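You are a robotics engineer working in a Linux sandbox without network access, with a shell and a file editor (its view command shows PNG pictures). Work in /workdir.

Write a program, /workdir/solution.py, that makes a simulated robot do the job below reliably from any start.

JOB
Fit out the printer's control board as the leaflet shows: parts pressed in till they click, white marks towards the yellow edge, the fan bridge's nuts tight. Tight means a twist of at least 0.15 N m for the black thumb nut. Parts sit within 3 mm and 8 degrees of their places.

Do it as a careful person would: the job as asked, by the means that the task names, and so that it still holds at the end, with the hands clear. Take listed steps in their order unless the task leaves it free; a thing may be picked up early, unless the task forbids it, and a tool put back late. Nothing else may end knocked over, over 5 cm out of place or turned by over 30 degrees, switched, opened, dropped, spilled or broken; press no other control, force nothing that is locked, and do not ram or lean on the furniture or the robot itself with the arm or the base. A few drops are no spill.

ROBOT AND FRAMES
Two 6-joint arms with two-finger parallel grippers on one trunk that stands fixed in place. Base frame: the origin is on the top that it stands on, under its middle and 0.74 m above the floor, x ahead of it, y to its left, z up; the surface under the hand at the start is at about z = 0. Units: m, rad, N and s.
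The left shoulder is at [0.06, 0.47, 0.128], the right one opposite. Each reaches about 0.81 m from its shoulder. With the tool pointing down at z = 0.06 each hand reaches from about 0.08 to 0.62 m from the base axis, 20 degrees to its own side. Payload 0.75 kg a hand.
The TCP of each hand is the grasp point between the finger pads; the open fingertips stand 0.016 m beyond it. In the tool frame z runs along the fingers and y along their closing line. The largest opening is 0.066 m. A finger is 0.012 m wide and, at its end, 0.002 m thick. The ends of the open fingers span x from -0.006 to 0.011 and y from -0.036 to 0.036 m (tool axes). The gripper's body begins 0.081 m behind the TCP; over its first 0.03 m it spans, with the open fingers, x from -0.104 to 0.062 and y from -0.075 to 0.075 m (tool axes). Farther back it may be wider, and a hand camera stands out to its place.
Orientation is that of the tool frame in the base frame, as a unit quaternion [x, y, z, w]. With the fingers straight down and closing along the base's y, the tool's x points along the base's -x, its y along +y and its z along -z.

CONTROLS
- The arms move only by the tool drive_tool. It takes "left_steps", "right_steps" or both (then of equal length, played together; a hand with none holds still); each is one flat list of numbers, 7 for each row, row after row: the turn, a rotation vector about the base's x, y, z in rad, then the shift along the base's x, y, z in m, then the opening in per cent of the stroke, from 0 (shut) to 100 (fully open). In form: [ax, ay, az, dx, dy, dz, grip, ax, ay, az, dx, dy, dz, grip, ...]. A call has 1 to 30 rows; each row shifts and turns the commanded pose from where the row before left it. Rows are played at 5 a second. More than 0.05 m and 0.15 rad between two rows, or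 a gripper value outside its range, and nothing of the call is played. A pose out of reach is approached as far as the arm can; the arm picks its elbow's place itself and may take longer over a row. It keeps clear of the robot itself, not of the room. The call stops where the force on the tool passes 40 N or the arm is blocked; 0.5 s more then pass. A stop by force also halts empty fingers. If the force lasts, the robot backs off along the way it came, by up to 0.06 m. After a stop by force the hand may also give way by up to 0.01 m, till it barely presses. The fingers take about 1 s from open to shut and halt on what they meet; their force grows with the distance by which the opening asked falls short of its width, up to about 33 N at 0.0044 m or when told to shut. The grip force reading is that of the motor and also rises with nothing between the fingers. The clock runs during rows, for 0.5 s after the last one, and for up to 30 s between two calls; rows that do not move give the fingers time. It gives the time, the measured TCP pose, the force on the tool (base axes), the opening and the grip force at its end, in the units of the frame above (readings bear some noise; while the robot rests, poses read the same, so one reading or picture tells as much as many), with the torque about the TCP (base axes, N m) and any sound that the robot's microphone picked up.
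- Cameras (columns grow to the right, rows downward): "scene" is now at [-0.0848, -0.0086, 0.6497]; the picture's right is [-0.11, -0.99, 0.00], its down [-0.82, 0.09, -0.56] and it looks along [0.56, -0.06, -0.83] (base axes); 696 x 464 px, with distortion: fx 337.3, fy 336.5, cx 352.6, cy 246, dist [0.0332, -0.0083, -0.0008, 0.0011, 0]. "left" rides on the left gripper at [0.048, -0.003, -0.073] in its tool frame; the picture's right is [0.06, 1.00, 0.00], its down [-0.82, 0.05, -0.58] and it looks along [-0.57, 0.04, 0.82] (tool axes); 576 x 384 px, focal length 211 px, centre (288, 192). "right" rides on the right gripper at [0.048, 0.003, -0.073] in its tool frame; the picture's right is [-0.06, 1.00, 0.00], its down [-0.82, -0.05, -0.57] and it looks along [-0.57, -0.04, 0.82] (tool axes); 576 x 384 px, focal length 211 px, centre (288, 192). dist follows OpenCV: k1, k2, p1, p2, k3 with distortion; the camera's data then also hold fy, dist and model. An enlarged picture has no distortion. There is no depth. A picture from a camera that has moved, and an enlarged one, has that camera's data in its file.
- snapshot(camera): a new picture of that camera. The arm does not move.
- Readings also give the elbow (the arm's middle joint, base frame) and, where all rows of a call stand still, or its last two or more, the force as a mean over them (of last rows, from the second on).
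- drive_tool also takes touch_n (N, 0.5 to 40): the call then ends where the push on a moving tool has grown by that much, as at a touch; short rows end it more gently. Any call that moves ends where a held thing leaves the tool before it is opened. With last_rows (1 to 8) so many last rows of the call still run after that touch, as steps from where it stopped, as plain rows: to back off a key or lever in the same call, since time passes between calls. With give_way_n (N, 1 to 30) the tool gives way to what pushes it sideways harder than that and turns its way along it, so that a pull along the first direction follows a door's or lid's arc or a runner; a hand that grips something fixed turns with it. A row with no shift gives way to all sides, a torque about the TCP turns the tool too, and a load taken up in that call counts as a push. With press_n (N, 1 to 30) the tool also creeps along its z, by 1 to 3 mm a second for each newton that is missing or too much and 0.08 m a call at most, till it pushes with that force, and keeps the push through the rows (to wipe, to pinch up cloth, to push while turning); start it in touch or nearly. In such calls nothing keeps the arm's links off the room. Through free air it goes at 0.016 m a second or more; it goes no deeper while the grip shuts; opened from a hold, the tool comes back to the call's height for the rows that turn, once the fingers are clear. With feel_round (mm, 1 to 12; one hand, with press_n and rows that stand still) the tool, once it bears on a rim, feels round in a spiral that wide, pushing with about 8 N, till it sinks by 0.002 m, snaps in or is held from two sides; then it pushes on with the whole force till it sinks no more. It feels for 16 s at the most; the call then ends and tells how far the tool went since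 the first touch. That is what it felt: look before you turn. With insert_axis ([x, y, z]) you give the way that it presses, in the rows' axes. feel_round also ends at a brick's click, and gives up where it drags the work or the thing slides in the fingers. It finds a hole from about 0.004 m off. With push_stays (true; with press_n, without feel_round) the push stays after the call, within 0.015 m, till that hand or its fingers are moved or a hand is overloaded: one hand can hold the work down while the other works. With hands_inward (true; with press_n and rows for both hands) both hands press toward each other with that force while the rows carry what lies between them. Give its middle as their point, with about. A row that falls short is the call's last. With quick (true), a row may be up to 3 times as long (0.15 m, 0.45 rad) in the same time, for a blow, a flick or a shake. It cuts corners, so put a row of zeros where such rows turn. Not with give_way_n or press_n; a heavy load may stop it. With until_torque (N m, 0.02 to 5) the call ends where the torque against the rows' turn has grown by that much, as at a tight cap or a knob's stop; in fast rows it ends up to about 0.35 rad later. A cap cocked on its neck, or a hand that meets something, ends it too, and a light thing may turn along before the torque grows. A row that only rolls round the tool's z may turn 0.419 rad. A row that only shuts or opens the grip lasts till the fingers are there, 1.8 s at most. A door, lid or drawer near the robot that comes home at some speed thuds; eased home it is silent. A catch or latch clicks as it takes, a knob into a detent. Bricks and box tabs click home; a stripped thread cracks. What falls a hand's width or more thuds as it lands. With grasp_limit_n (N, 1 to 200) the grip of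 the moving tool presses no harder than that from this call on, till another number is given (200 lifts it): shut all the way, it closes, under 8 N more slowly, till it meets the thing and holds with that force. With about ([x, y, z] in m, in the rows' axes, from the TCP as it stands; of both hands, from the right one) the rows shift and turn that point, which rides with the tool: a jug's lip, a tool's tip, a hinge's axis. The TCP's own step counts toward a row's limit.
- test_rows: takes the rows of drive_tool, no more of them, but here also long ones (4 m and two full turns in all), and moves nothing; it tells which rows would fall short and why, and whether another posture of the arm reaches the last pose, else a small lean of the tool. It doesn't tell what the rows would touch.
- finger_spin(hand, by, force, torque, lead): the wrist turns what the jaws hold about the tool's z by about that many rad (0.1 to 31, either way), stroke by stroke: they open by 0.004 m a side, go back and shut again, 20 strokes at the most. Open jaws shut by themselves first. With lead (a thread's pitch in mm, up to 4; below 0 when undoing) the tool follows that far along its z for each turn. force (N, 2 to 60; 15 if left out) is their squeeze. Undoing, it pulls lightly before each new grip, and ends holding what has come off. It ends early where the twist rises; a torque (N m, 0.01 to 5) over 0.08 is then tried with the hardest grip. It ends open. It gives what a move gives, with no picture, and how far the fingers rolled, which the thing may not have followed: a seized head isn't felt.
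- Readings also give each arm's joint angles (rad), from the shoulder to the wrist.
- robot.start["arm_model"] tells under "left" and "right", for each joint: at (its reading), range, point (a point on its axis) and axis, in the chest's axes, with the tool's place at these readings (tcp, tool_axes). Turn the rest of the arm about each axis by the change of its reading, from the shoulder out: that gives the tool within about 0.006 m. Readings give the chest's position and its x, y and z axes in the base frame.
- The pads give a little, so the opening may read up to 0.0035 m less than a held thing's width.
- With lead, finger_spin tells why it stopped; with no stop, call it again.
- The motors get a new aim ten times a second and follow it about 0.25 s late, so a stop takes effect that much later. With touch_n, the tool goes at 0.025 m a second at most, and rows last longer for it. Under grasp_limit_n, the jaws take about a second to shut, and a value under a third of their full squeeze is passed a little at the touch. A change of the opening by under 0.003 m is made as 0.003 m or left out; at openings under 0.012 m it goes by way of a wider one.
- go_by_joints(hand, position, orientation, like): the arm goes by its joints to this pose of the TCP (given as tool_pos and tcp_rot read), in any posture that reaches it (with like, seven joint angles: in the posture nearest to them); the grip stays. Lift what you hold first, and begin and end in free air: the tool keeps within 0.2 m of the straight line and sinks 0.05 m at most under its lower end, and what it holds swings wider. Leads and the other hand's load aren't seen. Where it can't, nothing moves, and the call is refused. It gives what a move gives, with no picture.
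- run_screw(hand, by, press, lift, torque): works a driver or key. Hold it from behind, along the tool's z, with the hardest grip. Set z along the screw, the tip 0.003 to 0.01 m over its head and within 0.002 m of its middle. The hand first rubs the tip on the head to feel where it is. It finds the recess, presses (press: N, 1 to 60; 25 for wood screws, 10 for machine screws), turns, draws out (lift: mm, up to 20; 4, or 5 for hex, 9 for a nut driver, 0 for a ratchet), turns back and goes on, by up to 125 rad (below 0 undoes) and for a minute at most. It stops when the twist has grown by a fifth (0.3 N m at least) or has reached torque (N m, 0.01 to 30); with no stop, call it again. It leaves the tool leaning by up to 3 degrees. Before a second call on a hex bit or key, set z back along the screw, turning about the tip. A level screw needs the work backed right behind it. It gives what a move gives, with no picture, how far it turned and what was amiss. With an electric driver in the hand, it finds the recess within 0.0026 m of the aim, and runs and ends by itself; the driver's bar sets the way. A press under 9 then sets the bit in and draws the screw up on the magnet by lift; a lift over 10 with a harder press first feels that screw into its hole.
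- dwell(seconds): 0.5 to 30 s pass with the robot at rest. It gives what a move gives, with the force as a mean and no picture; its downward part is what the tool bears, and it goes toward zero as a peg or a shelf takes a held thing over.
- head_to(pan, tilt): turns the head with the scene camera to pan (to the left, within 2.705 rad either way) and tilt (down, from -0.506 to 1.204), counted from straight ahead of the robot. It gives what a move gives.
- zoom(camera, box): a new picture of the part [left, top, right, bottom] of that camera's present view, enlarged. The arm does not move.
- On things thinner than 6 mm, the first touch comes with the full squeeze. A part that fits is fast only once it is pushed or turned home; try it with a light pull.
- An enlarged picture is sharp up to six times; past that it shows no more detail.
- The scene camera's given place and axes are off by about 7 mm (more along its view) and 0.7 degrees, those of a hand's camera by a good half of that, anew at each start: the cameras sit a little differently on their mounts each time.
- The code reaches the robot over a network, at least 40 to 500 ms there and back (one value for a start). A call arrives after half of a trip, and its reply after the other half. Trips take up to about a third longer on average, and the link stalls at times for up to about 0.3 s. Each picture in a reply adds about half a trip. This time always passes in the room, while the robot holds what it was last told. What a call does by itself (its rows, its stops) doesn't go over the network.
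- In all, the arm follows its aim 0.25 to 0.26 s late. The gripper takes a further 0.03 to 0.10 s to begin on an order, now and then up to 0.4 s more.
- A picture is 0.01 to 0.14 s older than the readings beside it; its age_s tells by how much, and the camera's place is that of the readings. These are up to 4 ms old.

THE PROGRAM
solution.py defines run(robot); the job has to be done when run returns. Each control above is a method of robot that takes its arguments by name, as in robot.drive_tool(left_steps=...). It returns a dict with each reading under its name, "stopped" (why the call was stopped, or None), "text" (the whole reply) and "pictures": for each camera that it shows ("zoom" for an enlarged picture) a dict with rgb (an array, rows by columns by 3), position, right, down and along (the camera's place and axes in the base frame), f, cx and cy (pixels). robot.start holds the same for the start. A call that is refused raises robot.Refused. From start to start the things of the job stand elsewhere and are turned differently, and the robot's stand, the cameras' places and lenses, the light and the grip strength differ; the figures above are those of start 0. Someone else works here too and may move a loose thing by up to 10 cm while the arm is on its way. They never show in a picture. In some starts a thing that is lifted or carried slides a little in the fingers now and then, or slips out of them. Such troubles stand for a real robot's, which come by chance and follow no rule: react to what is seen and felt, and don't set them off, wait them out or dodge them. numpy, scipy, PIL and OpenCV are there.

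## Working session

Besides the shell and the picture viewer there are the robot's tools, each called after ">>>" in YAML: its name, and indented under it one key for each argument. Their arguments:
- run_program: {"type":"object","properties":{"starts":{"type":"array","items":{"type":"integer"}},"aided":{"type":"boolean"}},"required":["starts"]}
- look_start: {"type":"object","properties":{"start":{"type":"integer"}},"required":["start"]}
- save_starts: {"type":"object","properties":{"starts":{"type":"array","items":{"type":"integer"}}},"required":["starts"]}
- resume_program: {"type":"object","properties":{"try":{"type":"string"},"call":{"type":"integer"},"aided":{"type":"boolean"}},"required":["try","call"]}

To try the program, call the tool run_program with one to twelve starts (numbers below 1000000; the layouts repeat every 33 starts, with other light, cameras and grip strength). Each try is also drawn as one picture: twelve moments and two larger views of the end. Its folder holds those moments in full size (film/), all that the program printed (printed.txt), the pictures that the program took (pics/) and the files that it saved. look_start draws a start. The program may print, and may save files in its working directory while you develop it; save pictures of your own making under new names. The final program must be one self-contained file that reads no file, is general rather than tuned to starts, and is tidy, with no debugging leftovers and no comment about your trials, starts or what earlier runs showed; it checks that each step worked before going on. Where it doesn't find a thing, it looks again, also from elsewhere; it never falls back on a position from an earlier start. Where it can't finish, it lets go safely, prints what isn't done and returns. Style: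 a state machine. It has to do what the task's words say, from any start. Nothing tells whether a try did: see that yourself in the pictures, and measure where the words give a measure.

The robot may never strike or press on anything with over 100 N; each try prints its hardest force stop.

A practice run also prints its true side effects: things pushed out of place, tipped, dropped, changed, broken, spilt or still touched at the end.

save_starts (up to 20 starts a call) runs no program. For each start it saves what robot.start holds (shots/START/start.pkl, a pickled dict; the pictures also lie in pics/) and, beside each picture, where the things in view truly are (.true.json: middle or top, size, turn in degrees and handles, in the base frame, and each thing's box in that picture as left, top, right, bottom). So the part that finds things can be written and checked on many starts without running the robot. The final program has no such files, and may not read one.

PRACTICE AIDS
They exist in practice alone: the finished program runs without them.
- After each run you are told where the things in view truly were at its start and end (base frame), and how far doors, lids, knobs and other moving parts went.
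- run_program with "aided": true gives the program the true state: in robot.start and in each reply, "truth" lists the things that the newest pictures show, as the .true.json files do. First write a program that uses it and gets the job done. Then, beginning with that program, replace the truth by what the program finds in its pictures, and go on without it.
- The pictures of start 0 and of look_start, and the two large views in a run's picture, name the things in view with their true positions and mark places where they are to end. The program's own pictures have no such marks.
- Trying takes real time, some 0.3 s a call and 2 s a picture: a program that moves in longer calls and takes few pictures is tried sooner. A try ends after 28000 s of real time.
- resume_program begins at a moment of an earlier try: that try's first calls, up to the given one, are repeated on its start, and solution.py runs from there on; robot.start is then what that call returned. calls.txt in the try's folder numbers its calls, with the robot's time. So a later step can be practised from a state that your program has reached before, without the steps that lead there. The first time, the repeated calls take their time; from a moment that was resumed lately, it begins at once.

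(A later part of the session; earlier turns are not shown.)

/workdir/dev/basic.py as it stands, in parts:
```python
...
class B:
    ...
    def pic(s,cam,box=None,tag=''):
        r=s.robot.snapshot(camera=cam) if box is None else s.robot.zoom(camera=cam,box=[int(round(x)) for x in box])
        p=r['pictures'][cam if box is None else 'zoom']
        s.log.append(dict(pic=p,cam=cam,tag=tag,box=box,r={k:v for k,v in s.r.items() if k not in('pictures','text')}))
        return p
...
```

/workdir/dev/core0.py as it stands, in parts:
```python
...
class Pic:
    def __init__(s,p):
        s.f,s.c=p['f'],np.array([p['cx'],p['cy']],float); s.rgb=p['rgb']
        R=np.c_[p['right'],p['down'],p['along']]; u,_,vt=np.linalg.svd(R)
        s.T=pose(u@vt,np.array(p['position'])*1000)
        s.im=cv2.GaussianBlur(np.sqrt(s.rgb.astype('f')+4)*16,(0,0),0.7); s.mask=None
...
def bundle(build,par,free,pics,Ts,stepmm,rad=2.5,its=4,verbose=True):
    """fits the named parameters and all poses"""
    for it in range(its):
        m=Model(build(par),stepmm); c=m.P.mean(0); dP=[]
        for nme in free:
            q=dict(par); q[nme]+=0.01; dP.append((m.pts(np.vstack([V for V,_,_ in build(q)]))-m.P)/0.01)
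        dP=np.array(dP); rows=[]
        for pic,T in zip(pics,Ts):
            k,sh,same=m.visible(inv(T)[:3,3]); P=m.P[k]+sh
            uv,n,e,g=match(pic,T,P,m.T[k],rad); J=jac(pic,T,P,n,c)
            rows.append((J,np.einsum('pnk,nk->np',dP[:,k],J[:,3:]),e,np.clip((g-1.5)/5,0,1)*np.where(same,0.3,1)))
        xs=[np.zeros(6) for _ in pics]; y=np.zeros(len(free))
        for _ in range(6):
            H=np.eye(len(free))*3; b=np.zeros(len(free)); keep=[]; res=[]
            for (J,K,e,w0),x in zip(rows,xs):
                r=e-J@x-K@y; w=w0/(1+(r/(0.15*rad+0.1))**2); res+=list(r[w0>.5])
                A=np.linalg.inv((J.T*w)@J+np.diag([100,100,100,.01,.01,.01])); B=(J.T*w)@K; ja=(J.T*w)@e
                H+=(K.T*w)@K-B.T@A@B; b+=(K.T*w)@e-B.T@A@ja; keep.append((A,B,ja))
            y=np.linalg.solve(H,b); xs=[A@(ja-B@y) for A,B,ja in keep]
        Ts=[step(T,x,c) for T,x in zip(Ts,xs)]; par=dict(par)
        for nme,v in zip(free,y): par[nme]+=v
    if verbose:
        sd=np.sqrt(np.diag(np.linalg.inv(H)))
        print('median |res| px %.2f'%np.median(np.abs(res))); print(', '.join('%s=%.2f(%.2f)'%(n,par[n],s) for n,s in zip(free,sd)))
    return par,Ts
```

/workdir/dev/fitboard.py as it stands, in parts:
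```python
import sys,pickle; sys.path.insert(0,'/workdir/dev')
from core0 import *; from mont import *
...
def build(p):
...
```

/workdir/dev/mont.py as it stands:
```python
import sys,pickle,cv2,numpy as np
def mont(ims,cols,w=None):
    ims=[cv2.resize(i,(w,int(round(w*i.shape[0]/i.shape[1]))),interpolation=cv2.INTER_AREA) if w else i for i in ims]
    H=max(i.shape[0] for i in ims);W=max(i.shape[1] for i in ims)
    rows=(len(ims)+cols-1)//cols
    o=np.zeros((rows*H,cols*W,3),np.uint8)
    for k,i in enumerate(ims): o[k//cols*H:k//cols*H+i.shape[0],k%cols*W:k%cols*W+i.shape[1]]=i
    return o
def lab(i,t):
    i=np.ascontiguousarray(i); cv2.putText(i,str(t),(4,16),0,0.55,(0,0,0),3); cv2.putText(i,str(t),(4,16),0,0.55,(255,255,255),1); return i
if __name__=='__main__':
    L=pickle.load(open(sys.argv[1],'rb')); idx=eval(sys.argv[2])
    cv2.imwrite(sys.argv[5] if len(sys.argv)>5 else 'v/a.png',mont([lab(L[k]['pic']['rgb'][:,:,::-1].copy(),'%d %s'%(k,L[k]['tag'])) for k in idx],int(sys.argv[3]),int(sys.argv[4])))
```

>>> run_program:
  starts: [1,2,3,5,10,14]
  aided: true

```text
start 1: the program ran to its end; ended at 92 s after 67 calls; force stops 0; side effects: none; picture: runs/008_start1/film.png
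truly, at the start (base frame, m): fan bridge middle [0.453, 0.27, 0.016], turned 110.0 degrees; blue driver module middle [0.374, 0.331, 0.008], turned -167.0 degrees; blue driver module middle [0.283, 0.372, 0.012], turned 160.0 degrees; gold driver module middle [0.34, 0.174, 0.016], turned 57.0 degrees; gold driver module middle [0.32, 0.125, 0.016], turned 7.0 degrees; red driver module middle [0.36, 0.1, 0.02], turned -90.0 degrees; processor module middle [0.314, 0.24, 0.015], turned 77.0 degrees; wireless module middle [0.3, 0.175, 0.015], turned -90.0 degrees; plug-in relay middle [0.103, 0.311, 0.008], turned 54.0 degrees; plug-in relay middle [0.216, 0.197, 0.016], turned -122.0 degrees; red fuse middle [0.31, -0.229, 0.011], turned 153.0 degrees; blue fuse middle [0.203, -0.21, 0.011], turned 173.0 degrees; yellow fuse middle [0.343, -0.182, 0.011], turned -26.0 degrees; green terminal block middle [0.365, -0.353, 0.015], turned -115.0 degrees; green terminal block middle [0.064, -0.33, 0.007], turned 179.0 degrees; orange terminal block middle [0.144, -0.23, 0.007], turned 180.0 degrees
truly, at the end (base frame, m): fan bridge middle [0.453, 0.27, 0.016], turned 110.0 degrees; blue driver module middle [0.374, 0.331, 0.008], turned -167.0 degrees; blue driver module middle [0.283, 0.372, 0.012], turned 160.0 degrees; gold driver module middle [0.34, 0.174, 0.016], turned 57.0 degrees; gold driver module middle [0.32, 0.125, 0.016], turned 7.0 degrees; red driver module middle [0.36, 0.1, 0.02], turned -90.0 degrees; processor module middle [0.314, 0.24, 0.015], turned 77.0 degrees; wireless module middle [0.3, 0.175, 0.015], turned -90.0 degrees; plug-in relay middle [0.103, 0.311, 0.008], turned 54.0 degrees; plug-in relay middle [0.216, 0.197, 0.016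], turned -122.0 degrees; red fuse middle [0.31, -0.229, 0.011], turned 153.0 degrees; blue fuse middle [0.203, -0.21, 0.011], turned 173.0 degrees; yellow fuse middle [0.343, -0.182, 0.011], turned -26.0 degrees; green terminal block middle [0.365, -0.353, 0.015], turned -115.0 degrees; green terminal block middle [0.064, -0.33, 0.007], turned 179.0 degrees; orange terminal block middle [0.144, -0.23, 0.007], turned 180.0 degrees
board [ 0.3858 -0.0785  0.064 ]
real 1798191909.4826179 80.72635579109192

start 2: the program ran to its end; ended at 120 s after 85 calls; force stops 0; side effects: none; picture: runs/008_start2/film.png
truly, at the start (base frame, m): fan bridge middle [0.447, 0.279, 0.016], turned -92.0 degrees; blue driver module middle [0.317, 0.177, 0.016], turned -147.0 degrees; blue driver module middle [0.298, 0.131, 0.016], turned 3.0 degrees; gold driver module middle [0.36, 0.24, 0.02], turned -90.0 degrees; gold driver module middle [0.339, 0.297, 0.016], turned -44.0 degrees; red driver module middle [0.294, 0.239, 0.016], turned 87.0 degrees; processor module middle [0.36, 0.348, 0.015], turned 102.0 degrees; wireless module middle [0.3, 0.363, 0.015], turned 42.0 degrees; plug-in relay middle [0.229, 0.365, 0.016], turned 83.0 degrees; plug-in relay middle [0.109, 0.226, 0.008], turned 176.0 degrees; red fuse middle [0.337, -0.451, 0.003], turned -105.0 degrees; blue fuse middle [0.333, -0.326, 0.011], turned -152.0 degrees; yellow fuse middle [0.122, -0.226, 0.003], turned 161.0 degrees; green terminal block middle [0.091, -0.163, 0.007], turned -84.0 degrees; green terminal block middle [0.271, -0.2, 0.015], turned 33.0 degrees; orange terminal block middle [0.215, -0.227, 0.015], turned -75.0 degrees
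truly, at the end (base frame, m): fan bridge middle [0.447, 0.279, 0.016], turned -92.0 degrees; blue driver module middle [0.317, 0.177, 0.016], turned -147.0 degrees; blue driver module middle [0.298, 0.131, 0.016], turned 3.0 degrees; gold driver module middle [0.36, 0.24, 0.02], turned -90.0 degrees; gold driver module middle [0.339, 0.297, 0.016], turned -44.0 degrees; red driver module middle [0.294, 0.239, 0.016], turned 87.0 degrees; processor module middle [0.36, 0.348, 0.015], turned 102.0 degrees; wireless module middle [0.3, 0.363, 0.015], turned 42.0 degrees; plug-in relay middle [0.229, 0.365, 0.016], turned 83.0 degrees; plug-in relay middle [0.109, 0.226, 0.008], turned 176.0 degrees; red fuse middle [0.337, -0.451, 0.003], turned -105.0 degrees; blue fuse middle [0.333, -0.326, 0.011], turned -152.0 degrees; yellow fuse middle [0.122, -0.226, 0.003], turned 161.0 degrees; green terminal block middle [0.091, -0.163, 0.007], turned -84.0 degrees; green terminal block middle [0.271, -0.2, 0.015], turned 33.0 degrees; orange terminal block middle [0.215, -0.227, 0.015], turned -75.0 degrees
board [0.3336 0.0027 0.064 ]
real 1798191910.9236264 103.35055208206177

start 3: the program ran to its end; ended at 123 s after 85 calls; force stops 0; side effects: none; picture: runs/008_start3/film.png
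truly, at the start (base frame, m): fan bridge middle [0.435, 0.245, 0.016], turned -90.0 degrees; blue driver module middle [0.36, 0.33, 0.02], turned -90.0 degrees; blue driver module middle [0.492, 0.291, 0.013], turned -3.0 degrees; gold driver module middle [0.319, 0.148, 0.016], turned -100.0 degrees; gold driver module middle [0.337, 0.206, 0.016], turned 99.0 degrees; red driver module middle [0.493, 0.231, 0.012], turned -11.0 degrees; processor module middle [0.316, 0.279, 0.015], turned -76.0 degrees; wireless module middle [0.3, 0.225, 0.015], turned -90.0 degrees; plug-in relay middle [0.22, 0.362, 0.016], turned -146.0 degrees; plug-in relay middle [0.175, 0.137, 0.01], turned 112.0 degrees; red fuse middle [0.108, -0.128, 0.003], turned -43.0 degrees; blue fuse middle [0.202, -0.221, 0.011], turned -170.0 degrees; yellow fuse middle [0.367, -0.349, 0.011], turned -118.0 degrees; green terminal block middle [0.196, -0.429, 0.007], turned -121.0 degrees; green terminal block middle [0.113, -0.188, 0.007], turned 88.0 degrees; orange terminal block middle [0.205, -0.36, 0.015], turned -163.0 degrees
truly, at the end (base frame, m): fan bridge middle [0.435, 0.245, 0.016], turned -90.0 degrees; blue driver module middle [0.36, 0.33, 0.02], turned -90.0 degrees; blue driver module middle [0.492, 0.291, 0.013], turned -3.0 degrees; gold driver module middle [0.319, 0.148, 0.016], turned -100.0 degrees; gold driver module middle [0.337, 0.206, 0.016], turned 99.0 degrees; red driver module middle [0.493, 0.231, 0.012], turned -11.0 degrees; processor module middle [0.316, 0.279, 0.015], turned -76.0 degrees; wireless module middle [0.3, 0.225, 0.015], turned -90.0 degrees; plug-in relay middle [0.22, 0.362, 0.016], turned -146.0 degrees; plug-in relay middle [0.175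, 0.137, 0.01], turned 112.0 degrees; red fuse middle [0.108, -0.128, 0.003], turned -43.0 degrees; blue fuse middle [0.202, -0.221, 0.011], turned -170.0 degrees; yellow fuse middle [0.367, -0.349, 0.011], turned -118.0 degrees; green terminal block middle [0.196, -0.429, 0.007], turned -121.0 degrees; green terminal block middle [0.113, -0.188, 0.007], turned 88.0 degrees; orange terminal block middle [0.205, -0.36, 0.015], turned -163.0 degrees
board [0.3251 0.0096 0.064 ]
real 1798191910.8855867 103.52115416526794

start 5: the program ran to its end; ended at 104 s after 81 calls; force stops 1, the hardest at 61 N; side effects: none; picture: runs/008_start5/film.png
truly, at the start (base frame, m): fan bridge middle [0.45, 0.409, 0.016], turned 5.0 degrees; blue driver module middle [0.482, 0.285, 0.016], turned -176.0 degrees; blue driver module middle [0.341, 0.323, 0.016], turned 84.0 degrees; gold driver module middle [0.342, 0.281, 0.016], turned 91.0 degrees; gold driver module middle [0.478, 0.34, 0.016], turned 48.0 degrees; red driver module middle [0.312, 0.441, 0.011], turned 79.0 degrees; processor module middle [0.3, 0.355, 0.015], turned -90.0 degrees; wireless module middle [0.3, 0.275, 0.015], turned -90.0 degrees; plug-in relay middle [0.214, 0.467, 0.008], turned 83.0 degrees; plug-in relay middle [0.199, 0.222, 0.016], turned 177.0 degrees; red fuse middle [0.188, -0.079, 0.008], turned -175.0 degrees; blue fuse middle [0.167, -0.248, 0.003], turned 58.0 degrees; yellow fuse middle [0.219, -0.265, 0.011], turned -5.0 degrees; green terminal block middle [0.274, -0.31, 0.015], turned 15.0 degrees; green terminal block middle [0.203, -0.142, 0.015], turned -118.0 degrees; orange terminal block middle [0.358, -0.385, 0.007], turned -160.0 degrees
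truly, at the end (base frame, m): fan bridge middle [0.45, 0.409, 0.016], turned 5.0 degrees; blue driver module middle [0.482, 0.285, 0.016], turned -176.0 degrees; blue driver module middle [0.341, 0.323, 0.016], turned 84.0 degrees; gold driver module middle [0.342, 0.281, 0.016], turned 91.0 degrees; gold driver module middle [0.478, 0.34, 0.016], turned 48.0 degrees; red driver module middle [0.312, 0.441, 0.011], turned 79.0 degrees; processor module middle [0.3, 0.355, 0.015], turned -90.0 degrees; wireless module middle [0.3, 0.275, 0.015], turned -90.0 degrees; plug-in relay middle [0.214, 0.467, 0.008], turned 83.0 degrees; plug-in relay middle [0.199, 0.222, 0.016], turned 177.0 degrees; red fuse middle [0.188, -0.079, 0.008], turned -177.0 degrees; blue fuse middle [0.167, -0.248, 0.003], turned 58.0 degrees; yellow fuse middle [0.228, -0.267, 0.011], turned -15.0 degrees; green terminal block middle [0.274, -0.31, 0.015], turned 15.0 degrees; green terminal block middle [0.203, -0.142, 0.015], turned -118.0 degrees; orange terminal block middle [0.358, -0.385, 0.007], turned -160.0 degrees
board [0.311  0.0538 0.064 ]
STOP stopped in row 7 (right hand): the force on the tool passed its limit at 61 N (the readings are from after the stop); the commanded pose is now the measured one
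real 1798191936.627429 91.38199019432068

start 10: the program ran to its end; ended at 87 s after 63 calls; force stops 0; side effects: none; picture: runs/008_start10/film.png
truly, at the start (base frame, m): fan bridge middle [0.435, 0.045, 0.016], turned -90.0 degrees; blue driver module middle [0.383, 0.14, 0.016], turned 62.0 degrees; blue driver module middle [0.296, -0.022, 0.016], turned -145.0 degrees; gold driver module middle [0.38, 0.039, 0.016], turned 157.0 degrees; gold driver module middle [0.483, 0.096, 0.016], turned -128.0 degrees; red driver module middle [0.306, 0.157, 0.016], turned -140.0 degrees; processor module middle [0.3, 0.105, 0.015], turned -90.0 degrees; wireless module middle [0.352, -0.019, 0.015], turned 159.0 degrees; plug-in relay middle [0.174, 0.209, 0.008], turned -23.0 degrees; plug-in relay middle [0.208, -0.005, 0.016], turned -63.0 degrees; red fuse middle [0.199, -0.35, 0.011], turned -161.0 degrees; blue fuse middle [0.258, -0.553, 0.011], turned -142.0 degrees; yellow fuse middle [0.37, -0.623, 0.003], turned -84.0 degrees; green terminal block middle [0.229, -0.465, 0.015], turned -62.0 degrees; green terminal block middle [0.356, -0.543, 0.015], turned 6.0 degrees; orange terminal block middle [0.335, -0.504, 0.015], turned -112.0 degrees
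truly, at the end (base frame, m): fan bridge middle [0.435, 0.045, 0.016], turned -90.0 degrees; blue driver module middle [0.383, 0.14, 0.016], turned 62.0 degrees; blue driver module middle [0.296, -0.022, 0.016], turned -145.0 degrees; gold driver module middle [0.38, 0.039, 0.016], turned 157.0 degrees; gold driver module middle [0.483, 0.096, 0.016], turned -128.0 degrees; red driver module middle [0.306, 0.157, 0.016], turned -140.0 degrees; processor module middle [0.3, 0.105, 0.015], turned -90.0 degrees; wireless module middle [0.352, -0.019, 0.015], turned 159.0 degrees; plug-in relay middle [0.174, 0.209, 0.008], turned -23.0 degrees; plug-in relay middle [0.208, -0.005, 0.016], turned -63.0 degrees; red fuse middle [0.199, -0.35, 0.011], turned -161.0 degrees; blue fuse middle [0.258, -0.553, 0.011], turned -142.0 degrees; yellow fuse middle [0.37, -0.623, 0.003], turned -84.0 degrees; green terminal block middle [0.229, -0.465, 0.015], turned -62.0 degrees; green terminal block middle [0.356, -0.543, 0.015], turned 6.0 degrees; orange terminal block middle [0.335, -0.504, 0.015], turned -112.0 degrees
board [ 0.3165 -0.1812  0.064 ]
real 1798191910.9354596 80.64806842803955

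start 14: the program ran to its end; ended at 83 s after 63 calls; force stops 0; side effects: none; picture: runs/008_start14/film.png
truly, at the start (base frame, m): fan bridge middle [0.435, 0.445, 0.016], turned -90.0 degrees; blue driver module middle [0.496, 0.475, 0.011], turned 0.0 degrees; blue driver module middle [0.297, 0.566, 0.016], turned -52.0 degrees; gold driver module middle [0.358, 0.413, 0.016], turned 158.0 degrees; gold driver module middle [0.392, 0.441, 0.016], turned 2.0 degrees; red driver module middle [0.319, 0.359, 0.016], turned -123.0 degrees; processor module middle [0.524, 0.521, 0.007], turned 87.0 degrees; wireless module middle [0.364, 0.483, 0.015], turned -63.0 degrees; plug-in relay middle [0.141, 0.594, 0.008], turned -20.0 degrees; plug-in relay middle [0.231, 0.415, 0.016], turned -102.0 degrees; red fuse middle [0.325, 0.055, 0.011], turned -78.0 degrees; blue fuse middle [0.235, -0.228, 0.003], turned 40.0 degrees; yellow fuse middle [0.186, -0.176, 0.003], turned -126.0 degrees; green terminal block middle [0.057, -0.106, 0.007], turned 90.0 degrees; green terminal block middle [0.274, -0.063, 0.015], turned -87.0 degrees; orange terminal block middle [0.223, 0.028, 0.015], turned -80.0 degrees
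truly, at the end (base frame, m): fan bridge middle [0.435, 0.445, 0.016], turned -90.0 degrees; blue driver module middle [0.496, 0.475, 0.011], turned 0.0 degrees; blue driver module middle [0.297, 0.566, 0.016], turned -52.0 degrees; gold driver module middle [0.358, 0.413, 0.016], turned 158.0 degrees; gold driver module middle [0.392, 0.441, 0.016], turned 2.0 degrees; red driver module middle [0.319, 0.359, 0.016], turned -123.0 degrees; processor module middle [0.524, 0.521, 0.007], turned 87.0 degrees; wireless module middle [0.364, 0.483, 0.015], turned -63.0 degrees; plug-in relay middle [0.141, 0.594, 0.008], turned -20.0 degrees; plug-in relay middle [0.231, 0.415, 0.016], turned -102.0 degrees; red fuse middle [0.325, 0.055, 0.011], turned -78.0 degrees; blue fuse middle [0.235, -0.228, 0.003], turned 40.0 degrees; yellow fuse middle [0.186, -0.176, 0.003], turned -126.0 degrees; green terminal block middle [0.057, -0.106, 0.007], turned 90.0 degrees; green terminal block middle [0.274, -0.063, 0.015], turned -87.0 degrees; orange terminal block middle [0.223, 0.028, 0.015], turned -80.0 degrees
board [0.3209 0.2019 0.064 ]
real 1798191933.8640118 72.95483875274658
```

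```bash
cd /workdir; ls runs; tail -qn2 runs/0*_start{1,2,3,5,10,14}/printed.txt
```

```text
002_start1
004_start0
005_start0
006_start0
007_start0
008_start1
008_start10
008_start14
008_start2
008_start3
008_start5
board [ 0.3858 -0.0785  0.064 ]
real 1798191909.4826179 80.72635579109192
board [0.3336 0.0027 0.064 ]
real 1798191910.9236264 103.35055208206177
board [0.3251 0.0096 0.064 ]
real 1798191910.8855867 103.52115416526794
STOP stopped in row 7 (right hand): the force on the tool passed its limit at 61 N (the readings are from after the stop); the commanded pose is now the measured one
real 1798191936.627429 91.38199019432068
board [ 0.3165 -0.1812  0.064 ]
real 1798191910.9354596 80.64806842803955
board [0.3209 0.2019 0.064 ]
real 1798191933.8640118 72.95483875274658
```

```bash
cd /workdir && python3 -c "
import sys,pickle,cv2,numpy as np; sys.path.insert(0,'dev')
from mont import *
a=[];b=[]
for s in (1,2,3,5,10,14):
    L=pickle.load(open(f'runs/008_start{s}/log.pkl','rb'))
    a.append(lab(L[2]['pic']['rgb'][:,:,::-1].copy(),s))
    for k,l in enumerate(L):
        if 'thing' in l and any(w in l['tag'] for w in('term','relay','wire')): b.append(lab(l['pic']['rgb'][:,:,::-1].copy(),'%d/%d'%(s,k)))
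cv2.imwrite('v/a.png',mont(a,3,600)); cv2.imwrite('v/b.png',mont(b,6,320)); print(len(b))
"
```

```text
38
```

View /workdir/v/a.png

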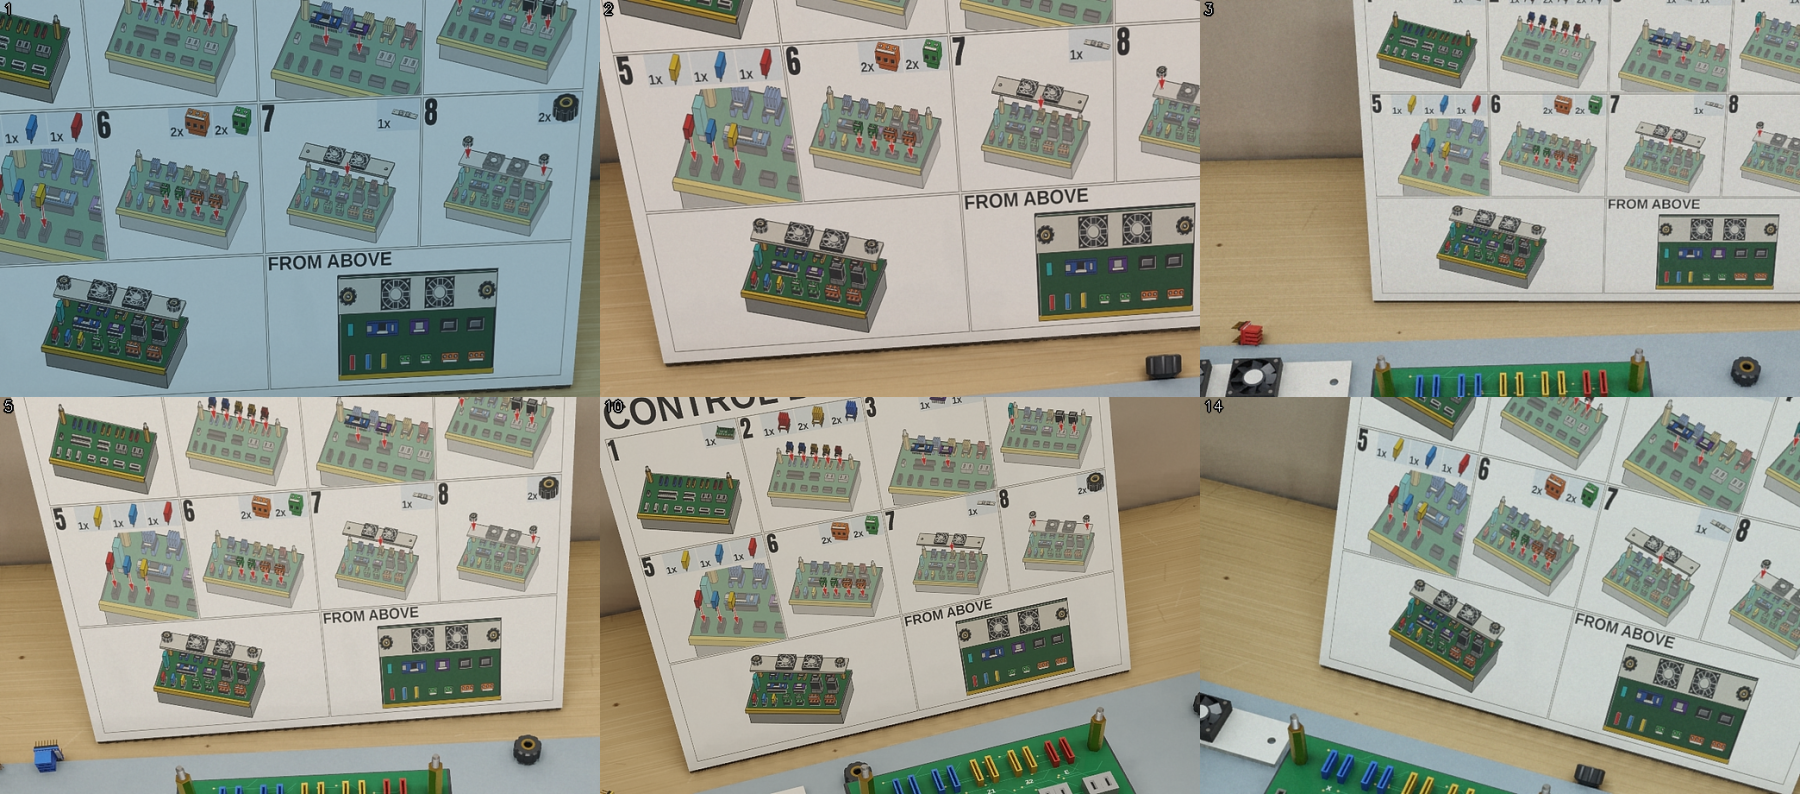

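View /workdir/v/b.png

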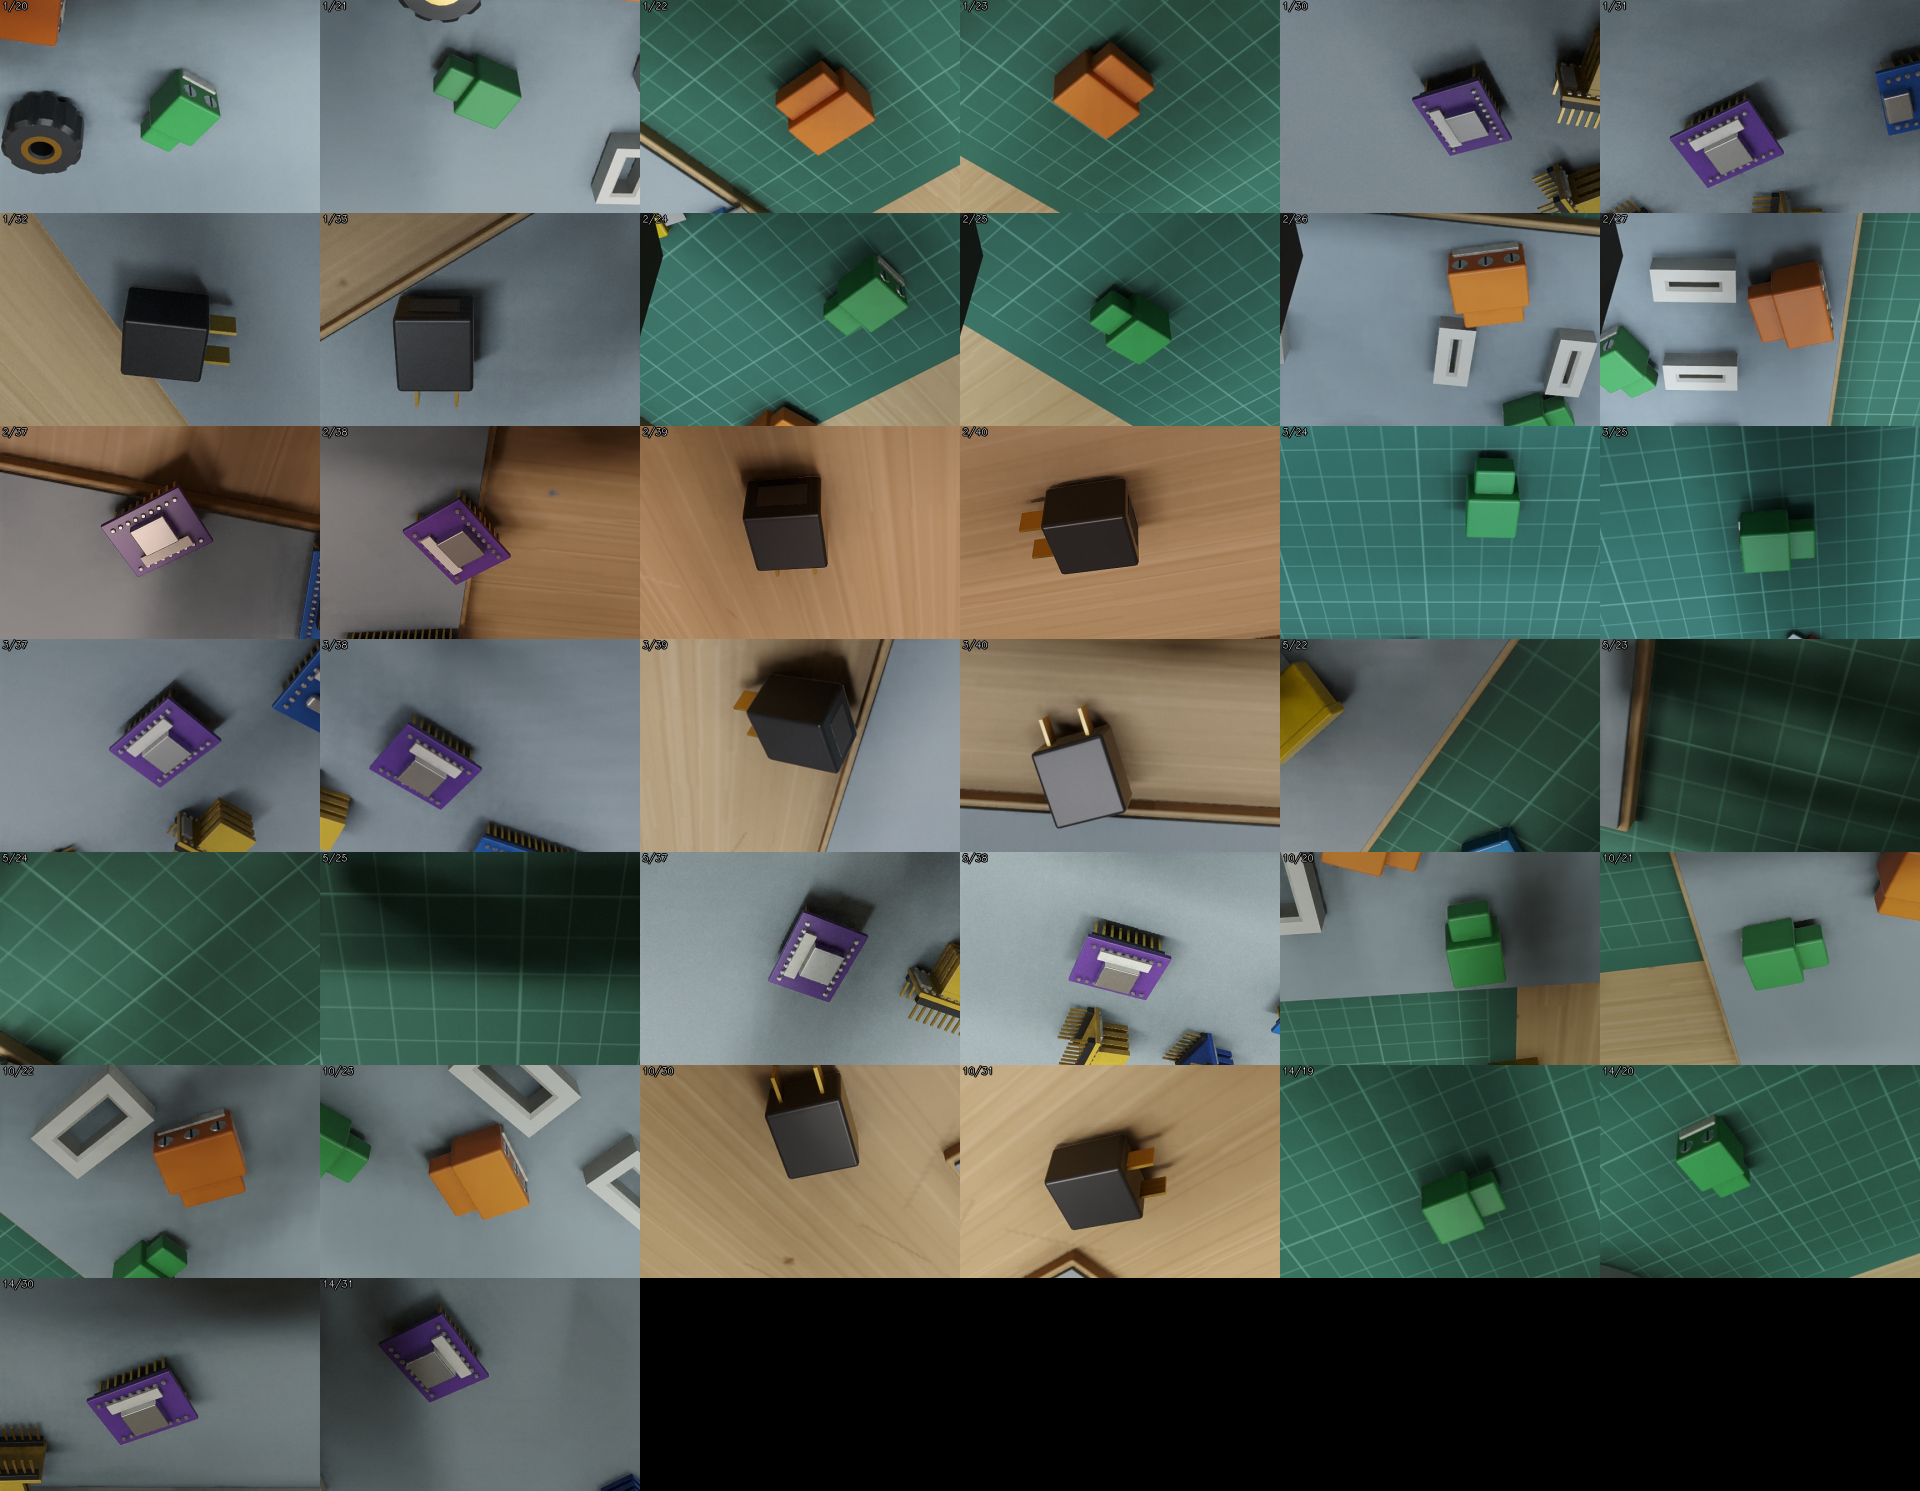

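```bash
cd /workdir
python3 -c "
import sys,pickle,cv2,numpy as np; sys.path.insert(0,'dev')
from mont import *
L=pickle.load(open('runs/007_start0/log.pkl','rb'))
def c(l,x,y,w=200): 
    i=l['pic']['rgb'][:,:,::-1]; x=int(np.clip(x-w/2,0,i.shape[1]-w)); y=int(np.clip(y-w/2,0,i.shape[0]-w)); return cv2.resize(i[y:y+w,x:x+w],(400,400),interpolation=cv2.INTER_CUBIC)
b=[c(L[45],310,190),c(L[47],252,150),c(L[72],305,220),c(L[75],330,150)]
for s in (2,3):
    M=pickle.load(open(f'runs/008_start{s}/log.pkl','rb'))
    for l in M:
        if 'thing' in l and l['thing']['tilt']==0 and 'driver' in l['tag']: b.append(c(l,288,192,300))
M=pickle.load(open(f'runs/008_start1/log.pkl','rb')); b.append(c(M[20],80,240,200))
M=pickle.load(open(f'runs/008_start3/log.pkl','rb')); b.append(c(M[39],300,150,260))
cv2.imwrite('v/a.png',mont(b,4)); print(len(b))
"
```

```text
10
```

View /workdir/v/a.png

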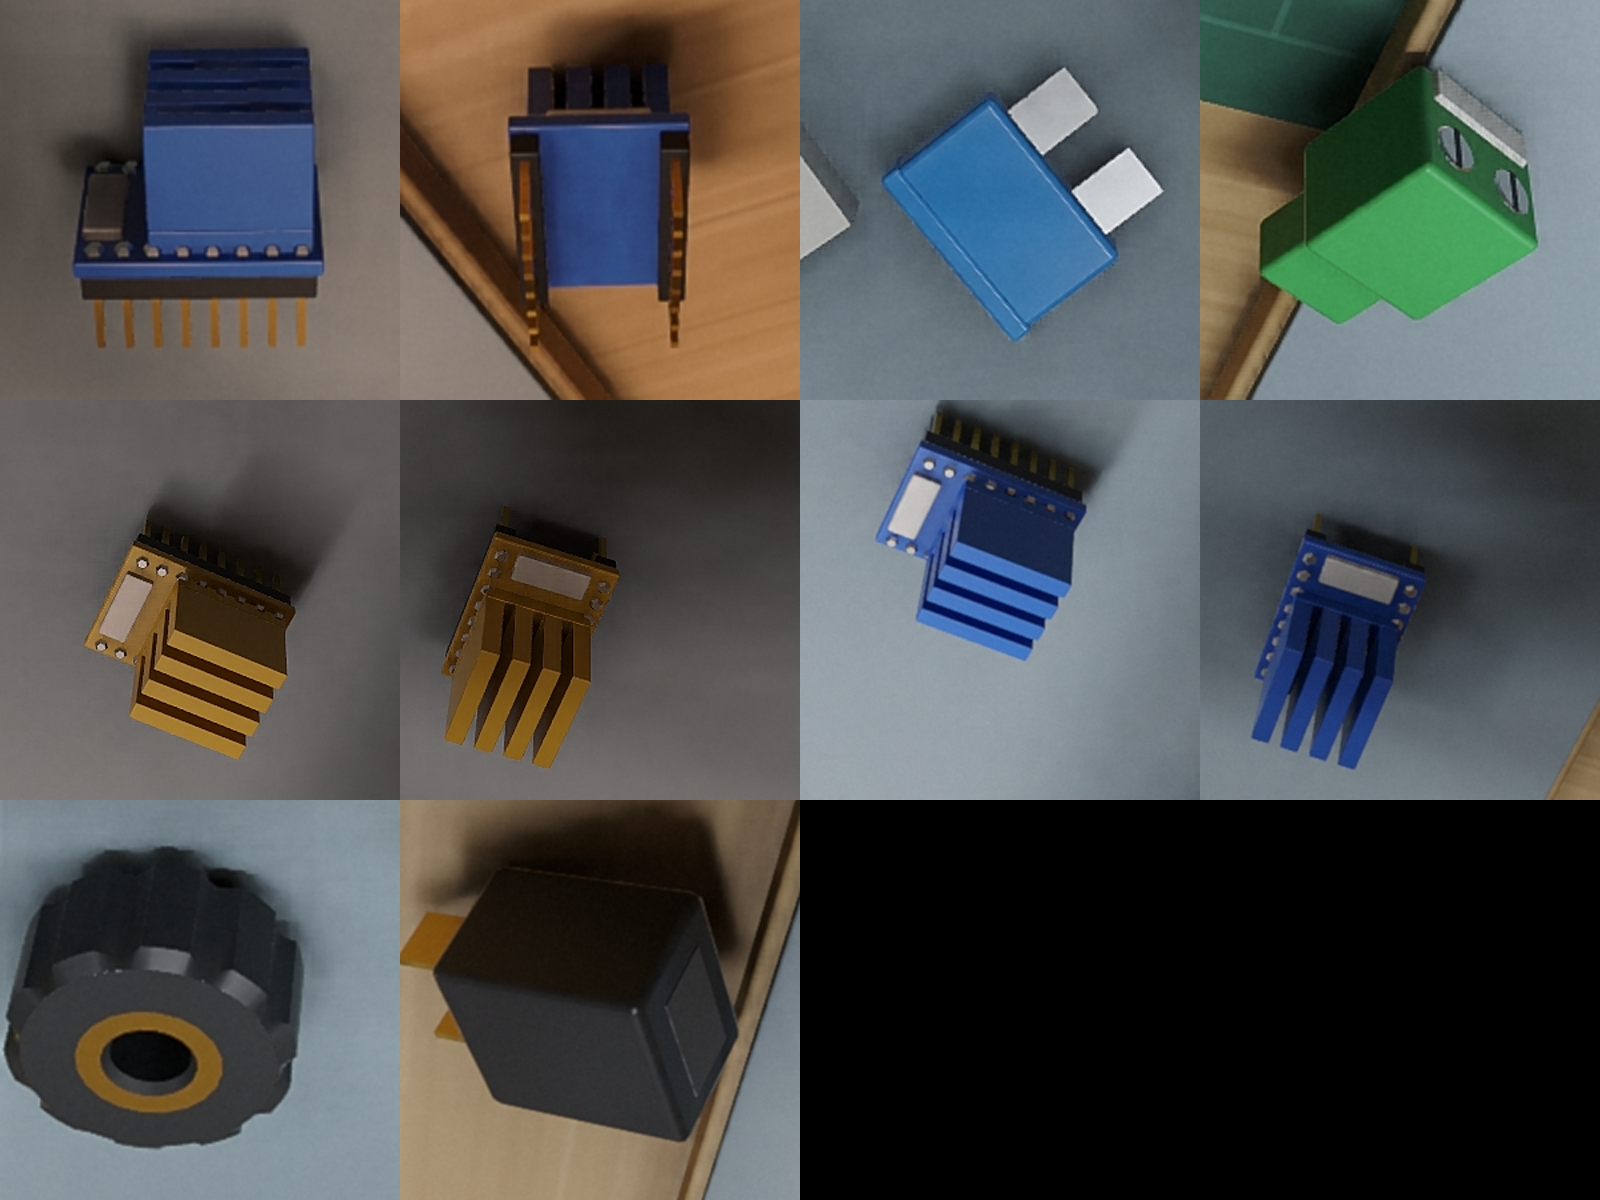

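```bash
cd /workdir && cat > src/10_geometry.py <<'EOF'
"""Fits out the printer's control board as its leaflet shows.

Every part is found in the pictures by matching a solid model of it, picked up as it lies, passed
from hand to hand till it is held from its top, steered over its socket by the hand's camera and
pressed home. Lengths are in mm, angles in rad; a pose is a 4 x 4 matrix.
"""
import itertools
import os
from dataclasses import dataclass, field

os.environ.setdefault("OPENBLAS_NUM_THREADS", "1")

import cv2
import numpy as np
from scipy.spatial import ConvexHull
from scipy.spatial.transform import Rotation

cv2.setNumThreads(1)
RANDOM = np.random.default_rng(0)
X, Y, Z = np.eye(3)
DEG = np.pi / 180


# ---------------------------------------------------------------------------------------------
# Geometry
# ---------------------------------------------------------------------------------------------

def turn(vector):
    """Rotation matrix of a rotation vector."""
    return cv2.Rodrigues(np.asarray(vector, float))[0]


def turn_vector(R):
    """Rotation vector of a rotation matrix."""
    return Rotation.from_matrix(R).as_rotvec()


def angle_between(A, B):
    """Angle between the orientations of two poses."""
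    return float(np.arccos(np.clip((np.sum(A[:3, :3] * B[:3, :3]) - 1) / 2, -1, 1)))


def pose(R=None, at=(0, 0, 0)):
    T = np.eye(4)
    if R is not None:
        T[:3, :3] = R
    T[:3, 3] = at
    return T


def shift(by):
    return pose(None, by)


def inverse(T):
    return pose(T[:3, :3].T, -T[:3, :3].T @ T[:3, 3])


def carry(T, points):
    """The points, moved by the pose."""
    return np.asarray(points, float) @ T[:3, :3].T + T[:3, 3]


def nudge(step, pivot):
    """Pose that turns by step[:3] about the pivot and shifts by step[3:]."""
    R = turn(step[:3])
    return pose(R, pivot - R @ pivot + step[3:])


def gap(A, B, point=(0, 0, 0)):
    """Turn and shift that take pose A to pose B, the shift taken at a point that rides on them."""
    return np.r_[turn_vector(B[:3, :3] @ A[:3, :3].T), carry(B, point) - carry(A, point)]


def unit(v):
    v = np.asarray(v, float)
    return v / (np.linalg.norm(v, axis=-1, keepdims=True) + 1e-12)


def norm(v):
    return float(np.linalg.norm(v))


def frame(z, y):
    """Orientation with this z axis, and its y axis as near to y as can be."""
    z = unit(z)
    x = unit(np.cross(y, z))
    return np.c_[x, np.cross(z, x), z]


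def facing(z):
    """Some orientation with this z axis."""
    return frame(z, X if abs(unit(z)[0]) < 0.8 else Y)


def align(a, b):
    """Smallest rotation that takes direction a to direction b."""
    axis = np.cross(unit(a), unit(b))
    return turn(unit(axis) * np.arctan2(norm(axis), unit(a) @ unit(b)))


EOF
cat > src/20_shapes.py <<'EOF'
# ---------------------------------------------------------------------------------------------
# Solid models
# ---------------------------------------------------------------------------------------------

# Hue in degrees, its spread, and the saturation from which the colour counts.
HUES = {"red": (0, 12, 0.36), "orange": (21, 9, 0.56), "gold": (44, 10, 0.5), "green": (130, 13, 0.36),
        "board": (146, 16, 0.33), "teal": (182, 11, 0.48), "blue": (216, 15, 0.42), "purple": (272, 22, 0.33)}
COLOURS = list(HUES) + ["black", "white", "metal"]


def block(x, y, z, colour, rounding=0.0):
    """A box; each of x, y, z is a (from, to) pair, or a width about zero."""
    spans = [(-s / 2, s / 2) if np.isscalar(s) else s for s in (x, y, z)]
    return np.array(list(itertools.product(*spans)), float), colour, rounding


def about(middle, width):
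    return middle - width / 2, middle + width / 2


def column(x, y, radius, z, colour, sides=12, phase=0.0):
    angles = phase + np.arange(sides) * 2 * np.pi / sides
    return np.array([[x + radius * np.cos(a), y + radius * np.sin(a), h] for a in angles for h in z]), colour, 0.0


@dataclass
class Sight:
    """What an eye sees of a shape: points on its edges and points on its faces."""
    edge: np.ndarray
    tangent: np.ndarray
    edge_weight: np.ndarray
    face: np.ndarray
    colour: np.ndarray
    face_area: float
    index: np.ndarray


class Shape:
    """A union of convex solids, each given as (corners, colour, radius of its edges)."""

    def __init__(self, solids, spacing=1.0):
        self.solids, self.spacing = solids, spacing
        planes, self.first, colours, samples, offset = [], [], [], [], 0
        for corners, colour, rounding in solids:
            faces = ConvexHull(corners).equations
            faces = faces[np.unique(np.round(faces, 5), axis=0, return_index=True)[1]]
            on = np.abs(corners @ faces[:, :3].T + faces[:, 3]) < 1e-4
            for a, b in itertools.combinations(range(len(faces)), 2):
                ends = np.flatnonzero(on[:, a] & on[:, b])
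                if len(ends) == 2:
                    n = int(norm(corners[ends[0]] - corners[ends[1]]) / spacing + 0.45)
                    samples += [(*(ends + offset), len(planes) + a, len(planes) + b, (k + 0.5) / n, rounding)
                                for k in range(n)]
            self.first.append(len(planes))
            planes += list(faces)
            colours += [COLOURS.index(colour)] * len(faces)
            offset += len(corners)
        samples = np.array(samples)
        self.planes, self.plane_colour = np.array(planes), np.array(colours)
        self.owner = np.repeat(np.arange(len(solids)), np.diff(self.first + [len(planes)]))
        self.corners = np.vstack([solid[0] for solid in solids])
        self.ends, self.sides = samples[:, :2].astype(int), samples[:, 2:4].astype(int)
        self.share, self.rounding = samples[:, 4:5], samples[:, 5]
        start, end = self.corners[self.ends[:, 0]], self.corners[self.ends[:, 1]]
        self.points, self.tangents = start + self.share * (end - start), unit(end - start)
        self.hull = self.corners[ConvexHull(self.corners).vertices]
        self.low, self.high = self.hull.min(0), self.hull.max(0)
        self.middle = (self.low + self.high) / 2
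        self.radius = float(np.linalg.norm(self.hull - self.middle, axis=1).max())
        self.templates = {}

    def cast(self, eye, rays):
        """For rays from the eye: how many ray lengths away they hit, and which plane (-1: none)."""
        slope = self.planes[:, :3].astype("f") @ rays.T.astype("f")
        slope[slope == 0] = 1e-9
        t = -(self.planes[:, :3] @ eye + self.planes[:, 3]).astype("f")[:, None] / slope
        entering = slope < 0
        t_in, t_out = np.where(entering, t, -np.inf), np.where(entering, np.inf, t)
        spans = list(zip(self.first, self.first[1:] + [len(self.planes)]))
        enter = np.array([t_in[a:b].max(0) for a, b in spans])
        leave = np.array([t_out[a:b].min(0) for a, b in spans])
        enter[(enter >= leave) | (enter <= 0)] = np.inf
        depth = enter.min(0)
        hit = (t_in == depth) & (self.owner[:, None] == enter.argmin(0))
        return depth, np.where(np.isfinite(depth), hit.argmax(0), -1)

    def sight(self, eye, rays, area, wanted=None, most=700):
        """Visible edge points and, where the rays hit, face points; `wanted` filters both."""
        towards = self.points - eye
        distance = np.linalg.norm(towards, axis=1)
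        towards /= distance[:, None]
        na, nb = self.planes[self.sides[:, 0], :3], self.planes[self.sides[:, 1], :3]
        front_a, front_b = (na * towards).sum(1) < 0, (nb * towards).sum(1) < 0
        outline = front_a != front_b
        length = np.sqrt(np.maximum(0, 1 - (self.tangents * towards).sum(1) ** 2))
        k = np.flatnonzero((front_a | front_b) & (outline | ((na * nb).sum(1) < 0.8)) & (length > 0.3))
        if wanted is not None:
            k = k[wanted(self.points[k])]
        thinning = max(1.0, len(k) / most)
        k = k[(np.arange(int(len(k) / thinning)) * thinning).astype(int)]
        out = (na + nb)[k]
        across = unit(np.cross(self.tangents[k], towards[k]))
        across *= np.sign((out * across).sum(1) + 1e-9)[:, None]
        probes = [(self.points[k] + side * across - eye) / distance[k, None] for side in (-0.12, 0.12)]
        depth, plane = self.cast(eye, np.vstack(probes + [rays]))
        n = len(k)
        inner, outer, hit = plane[:n], plane[n:2 * n], plane[2 * n:] >= 0
        own = self.owner[self.sides[k, 0]]
        seen = np.minimum(depth[:n], depth[n:2 * n]) > distance[k] - 1.0
        seen &= ((inner >= 0) & (self.owner[inner] == own)) | ((outer >= 0) & (self.owner[outer] == own))
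        alike = (inner >= 0) & (outer >= 0) & (self.plane_colour[inner] == self.plane_colour[outer])
        seen &= ~(alike & ((self.planes[inner, :3] * self.planes[outer, :3]).sum(1) > 0.9))
        inset = np.where(outline[k, None], (np.maximum((out * across).sum(1), 1) - 1)[:, None] * across, 0.29 * out)
        edge = self.points[k] - self.rounding[k, None] * inset
        weight = np.where(alike, 0.45, 1.0) * length[k] * self.spacing * thinning
        face, colour = eye + rays[hit] * depth[2 * n:][hit, None], self.plane_colour[plane[2 * n:][hit]]
        if wanted is not None and len(face):
            keep = wanted(face)
            face, colour = face[keep], colour[keep]
        return Sight(edge[seen], self.tangents[k][seen], weight[seen], face, colour, area, k[seen])

    def rays_from(self, eye, count):
        """A grid of about `count` rays over the shape, and the area that each stands for."""
        R = facing(self.middle - eye)
        distance = norm(self.middle - eye)
        local = (self.hull - eye) @ R
        spread = local[:, :2] / local[:, 2:] * distance
        return ray_grid(spread.min(0), spread.max(0), distance, count, R)


def ray_grid(low, high, distance, count, R):
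    """Rays through a rectangle at this distance along R's z axis, on a staggered grid."""
    k = np.arange(count) + 0.5
    grid = low + np.c_[k / count, (k * 0.6180339887) % 1] * (high - low)
    return unit(np.c_[grid, np.full(count, distance)]) @ R.T, float(np.prod(high - low)) / count


EOF
cat > src/30_vision.py <<'EOF'
# ---------------------------------------------------------------------------------------------
# Matching models to pictures
# ---------------------------------------------------------------------------------------------

def ramp(value, middle, width):
    return np.clip((value - middle) / width + 0.5, 0, 1)


def colour_maps(rgb):
    """For each colour, how much every pixel looks like it; in `rgb`, a lit white is about 1."""
    hue, saturation, value = cv2.split(cv2.cvtColor(np.ascontiguousarray(rgb, "f") + 0.02, cv2.COLOR_RGB2HSV))
    maps = [np.exp(-0.5 * (((hue - h + 180) % 360 - 180) / spread) ** 4 / 4) * ramp(saturation, least, 0.2)
            * ramp(value, 0.08, 0.06) for h, spread, least in HUES.values()]
    plain = 1 - ramp(saturation, 0.33, 0.2)
    dark = 1 - ramp(value, 0.4, 0.25)
    return np.array(maps + [dark * np.maximum(plain, 1 - ramp(value, 0.15, 0.1)),
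                            plain * ramp(value, 0.3, 0.3), 0.5 + 0.2 * plain], "f")


class Picture:
    """A pinhole picture, balanced to white, with the pose of its camera in the base frame."""

    def __init__(self, rgb, focal, centre, camera):
        self.rgb, self.focal, self.centre, self.camera = rgb, float(focal), np.array(centre, float), camera
        self.size = np.array(rgb.shape[1::-1])
        self._tone = None

    @classmethod
    def of(cls, shot, white):
        u, _, vt = np.linalg.svd(np.c_[shot["right"], shot["down"], shot["along"]])
        rgb = shot["rgb"]
        if "dist" in shot:
            lens = np.array([[shot["f"], 0, shot["cx"]], [0, shot["fy"], shot["cy"]], [0, 0, 1.0]])
            pinhole = lens.copy()
            pinhole[1, 1] = shot["f"]
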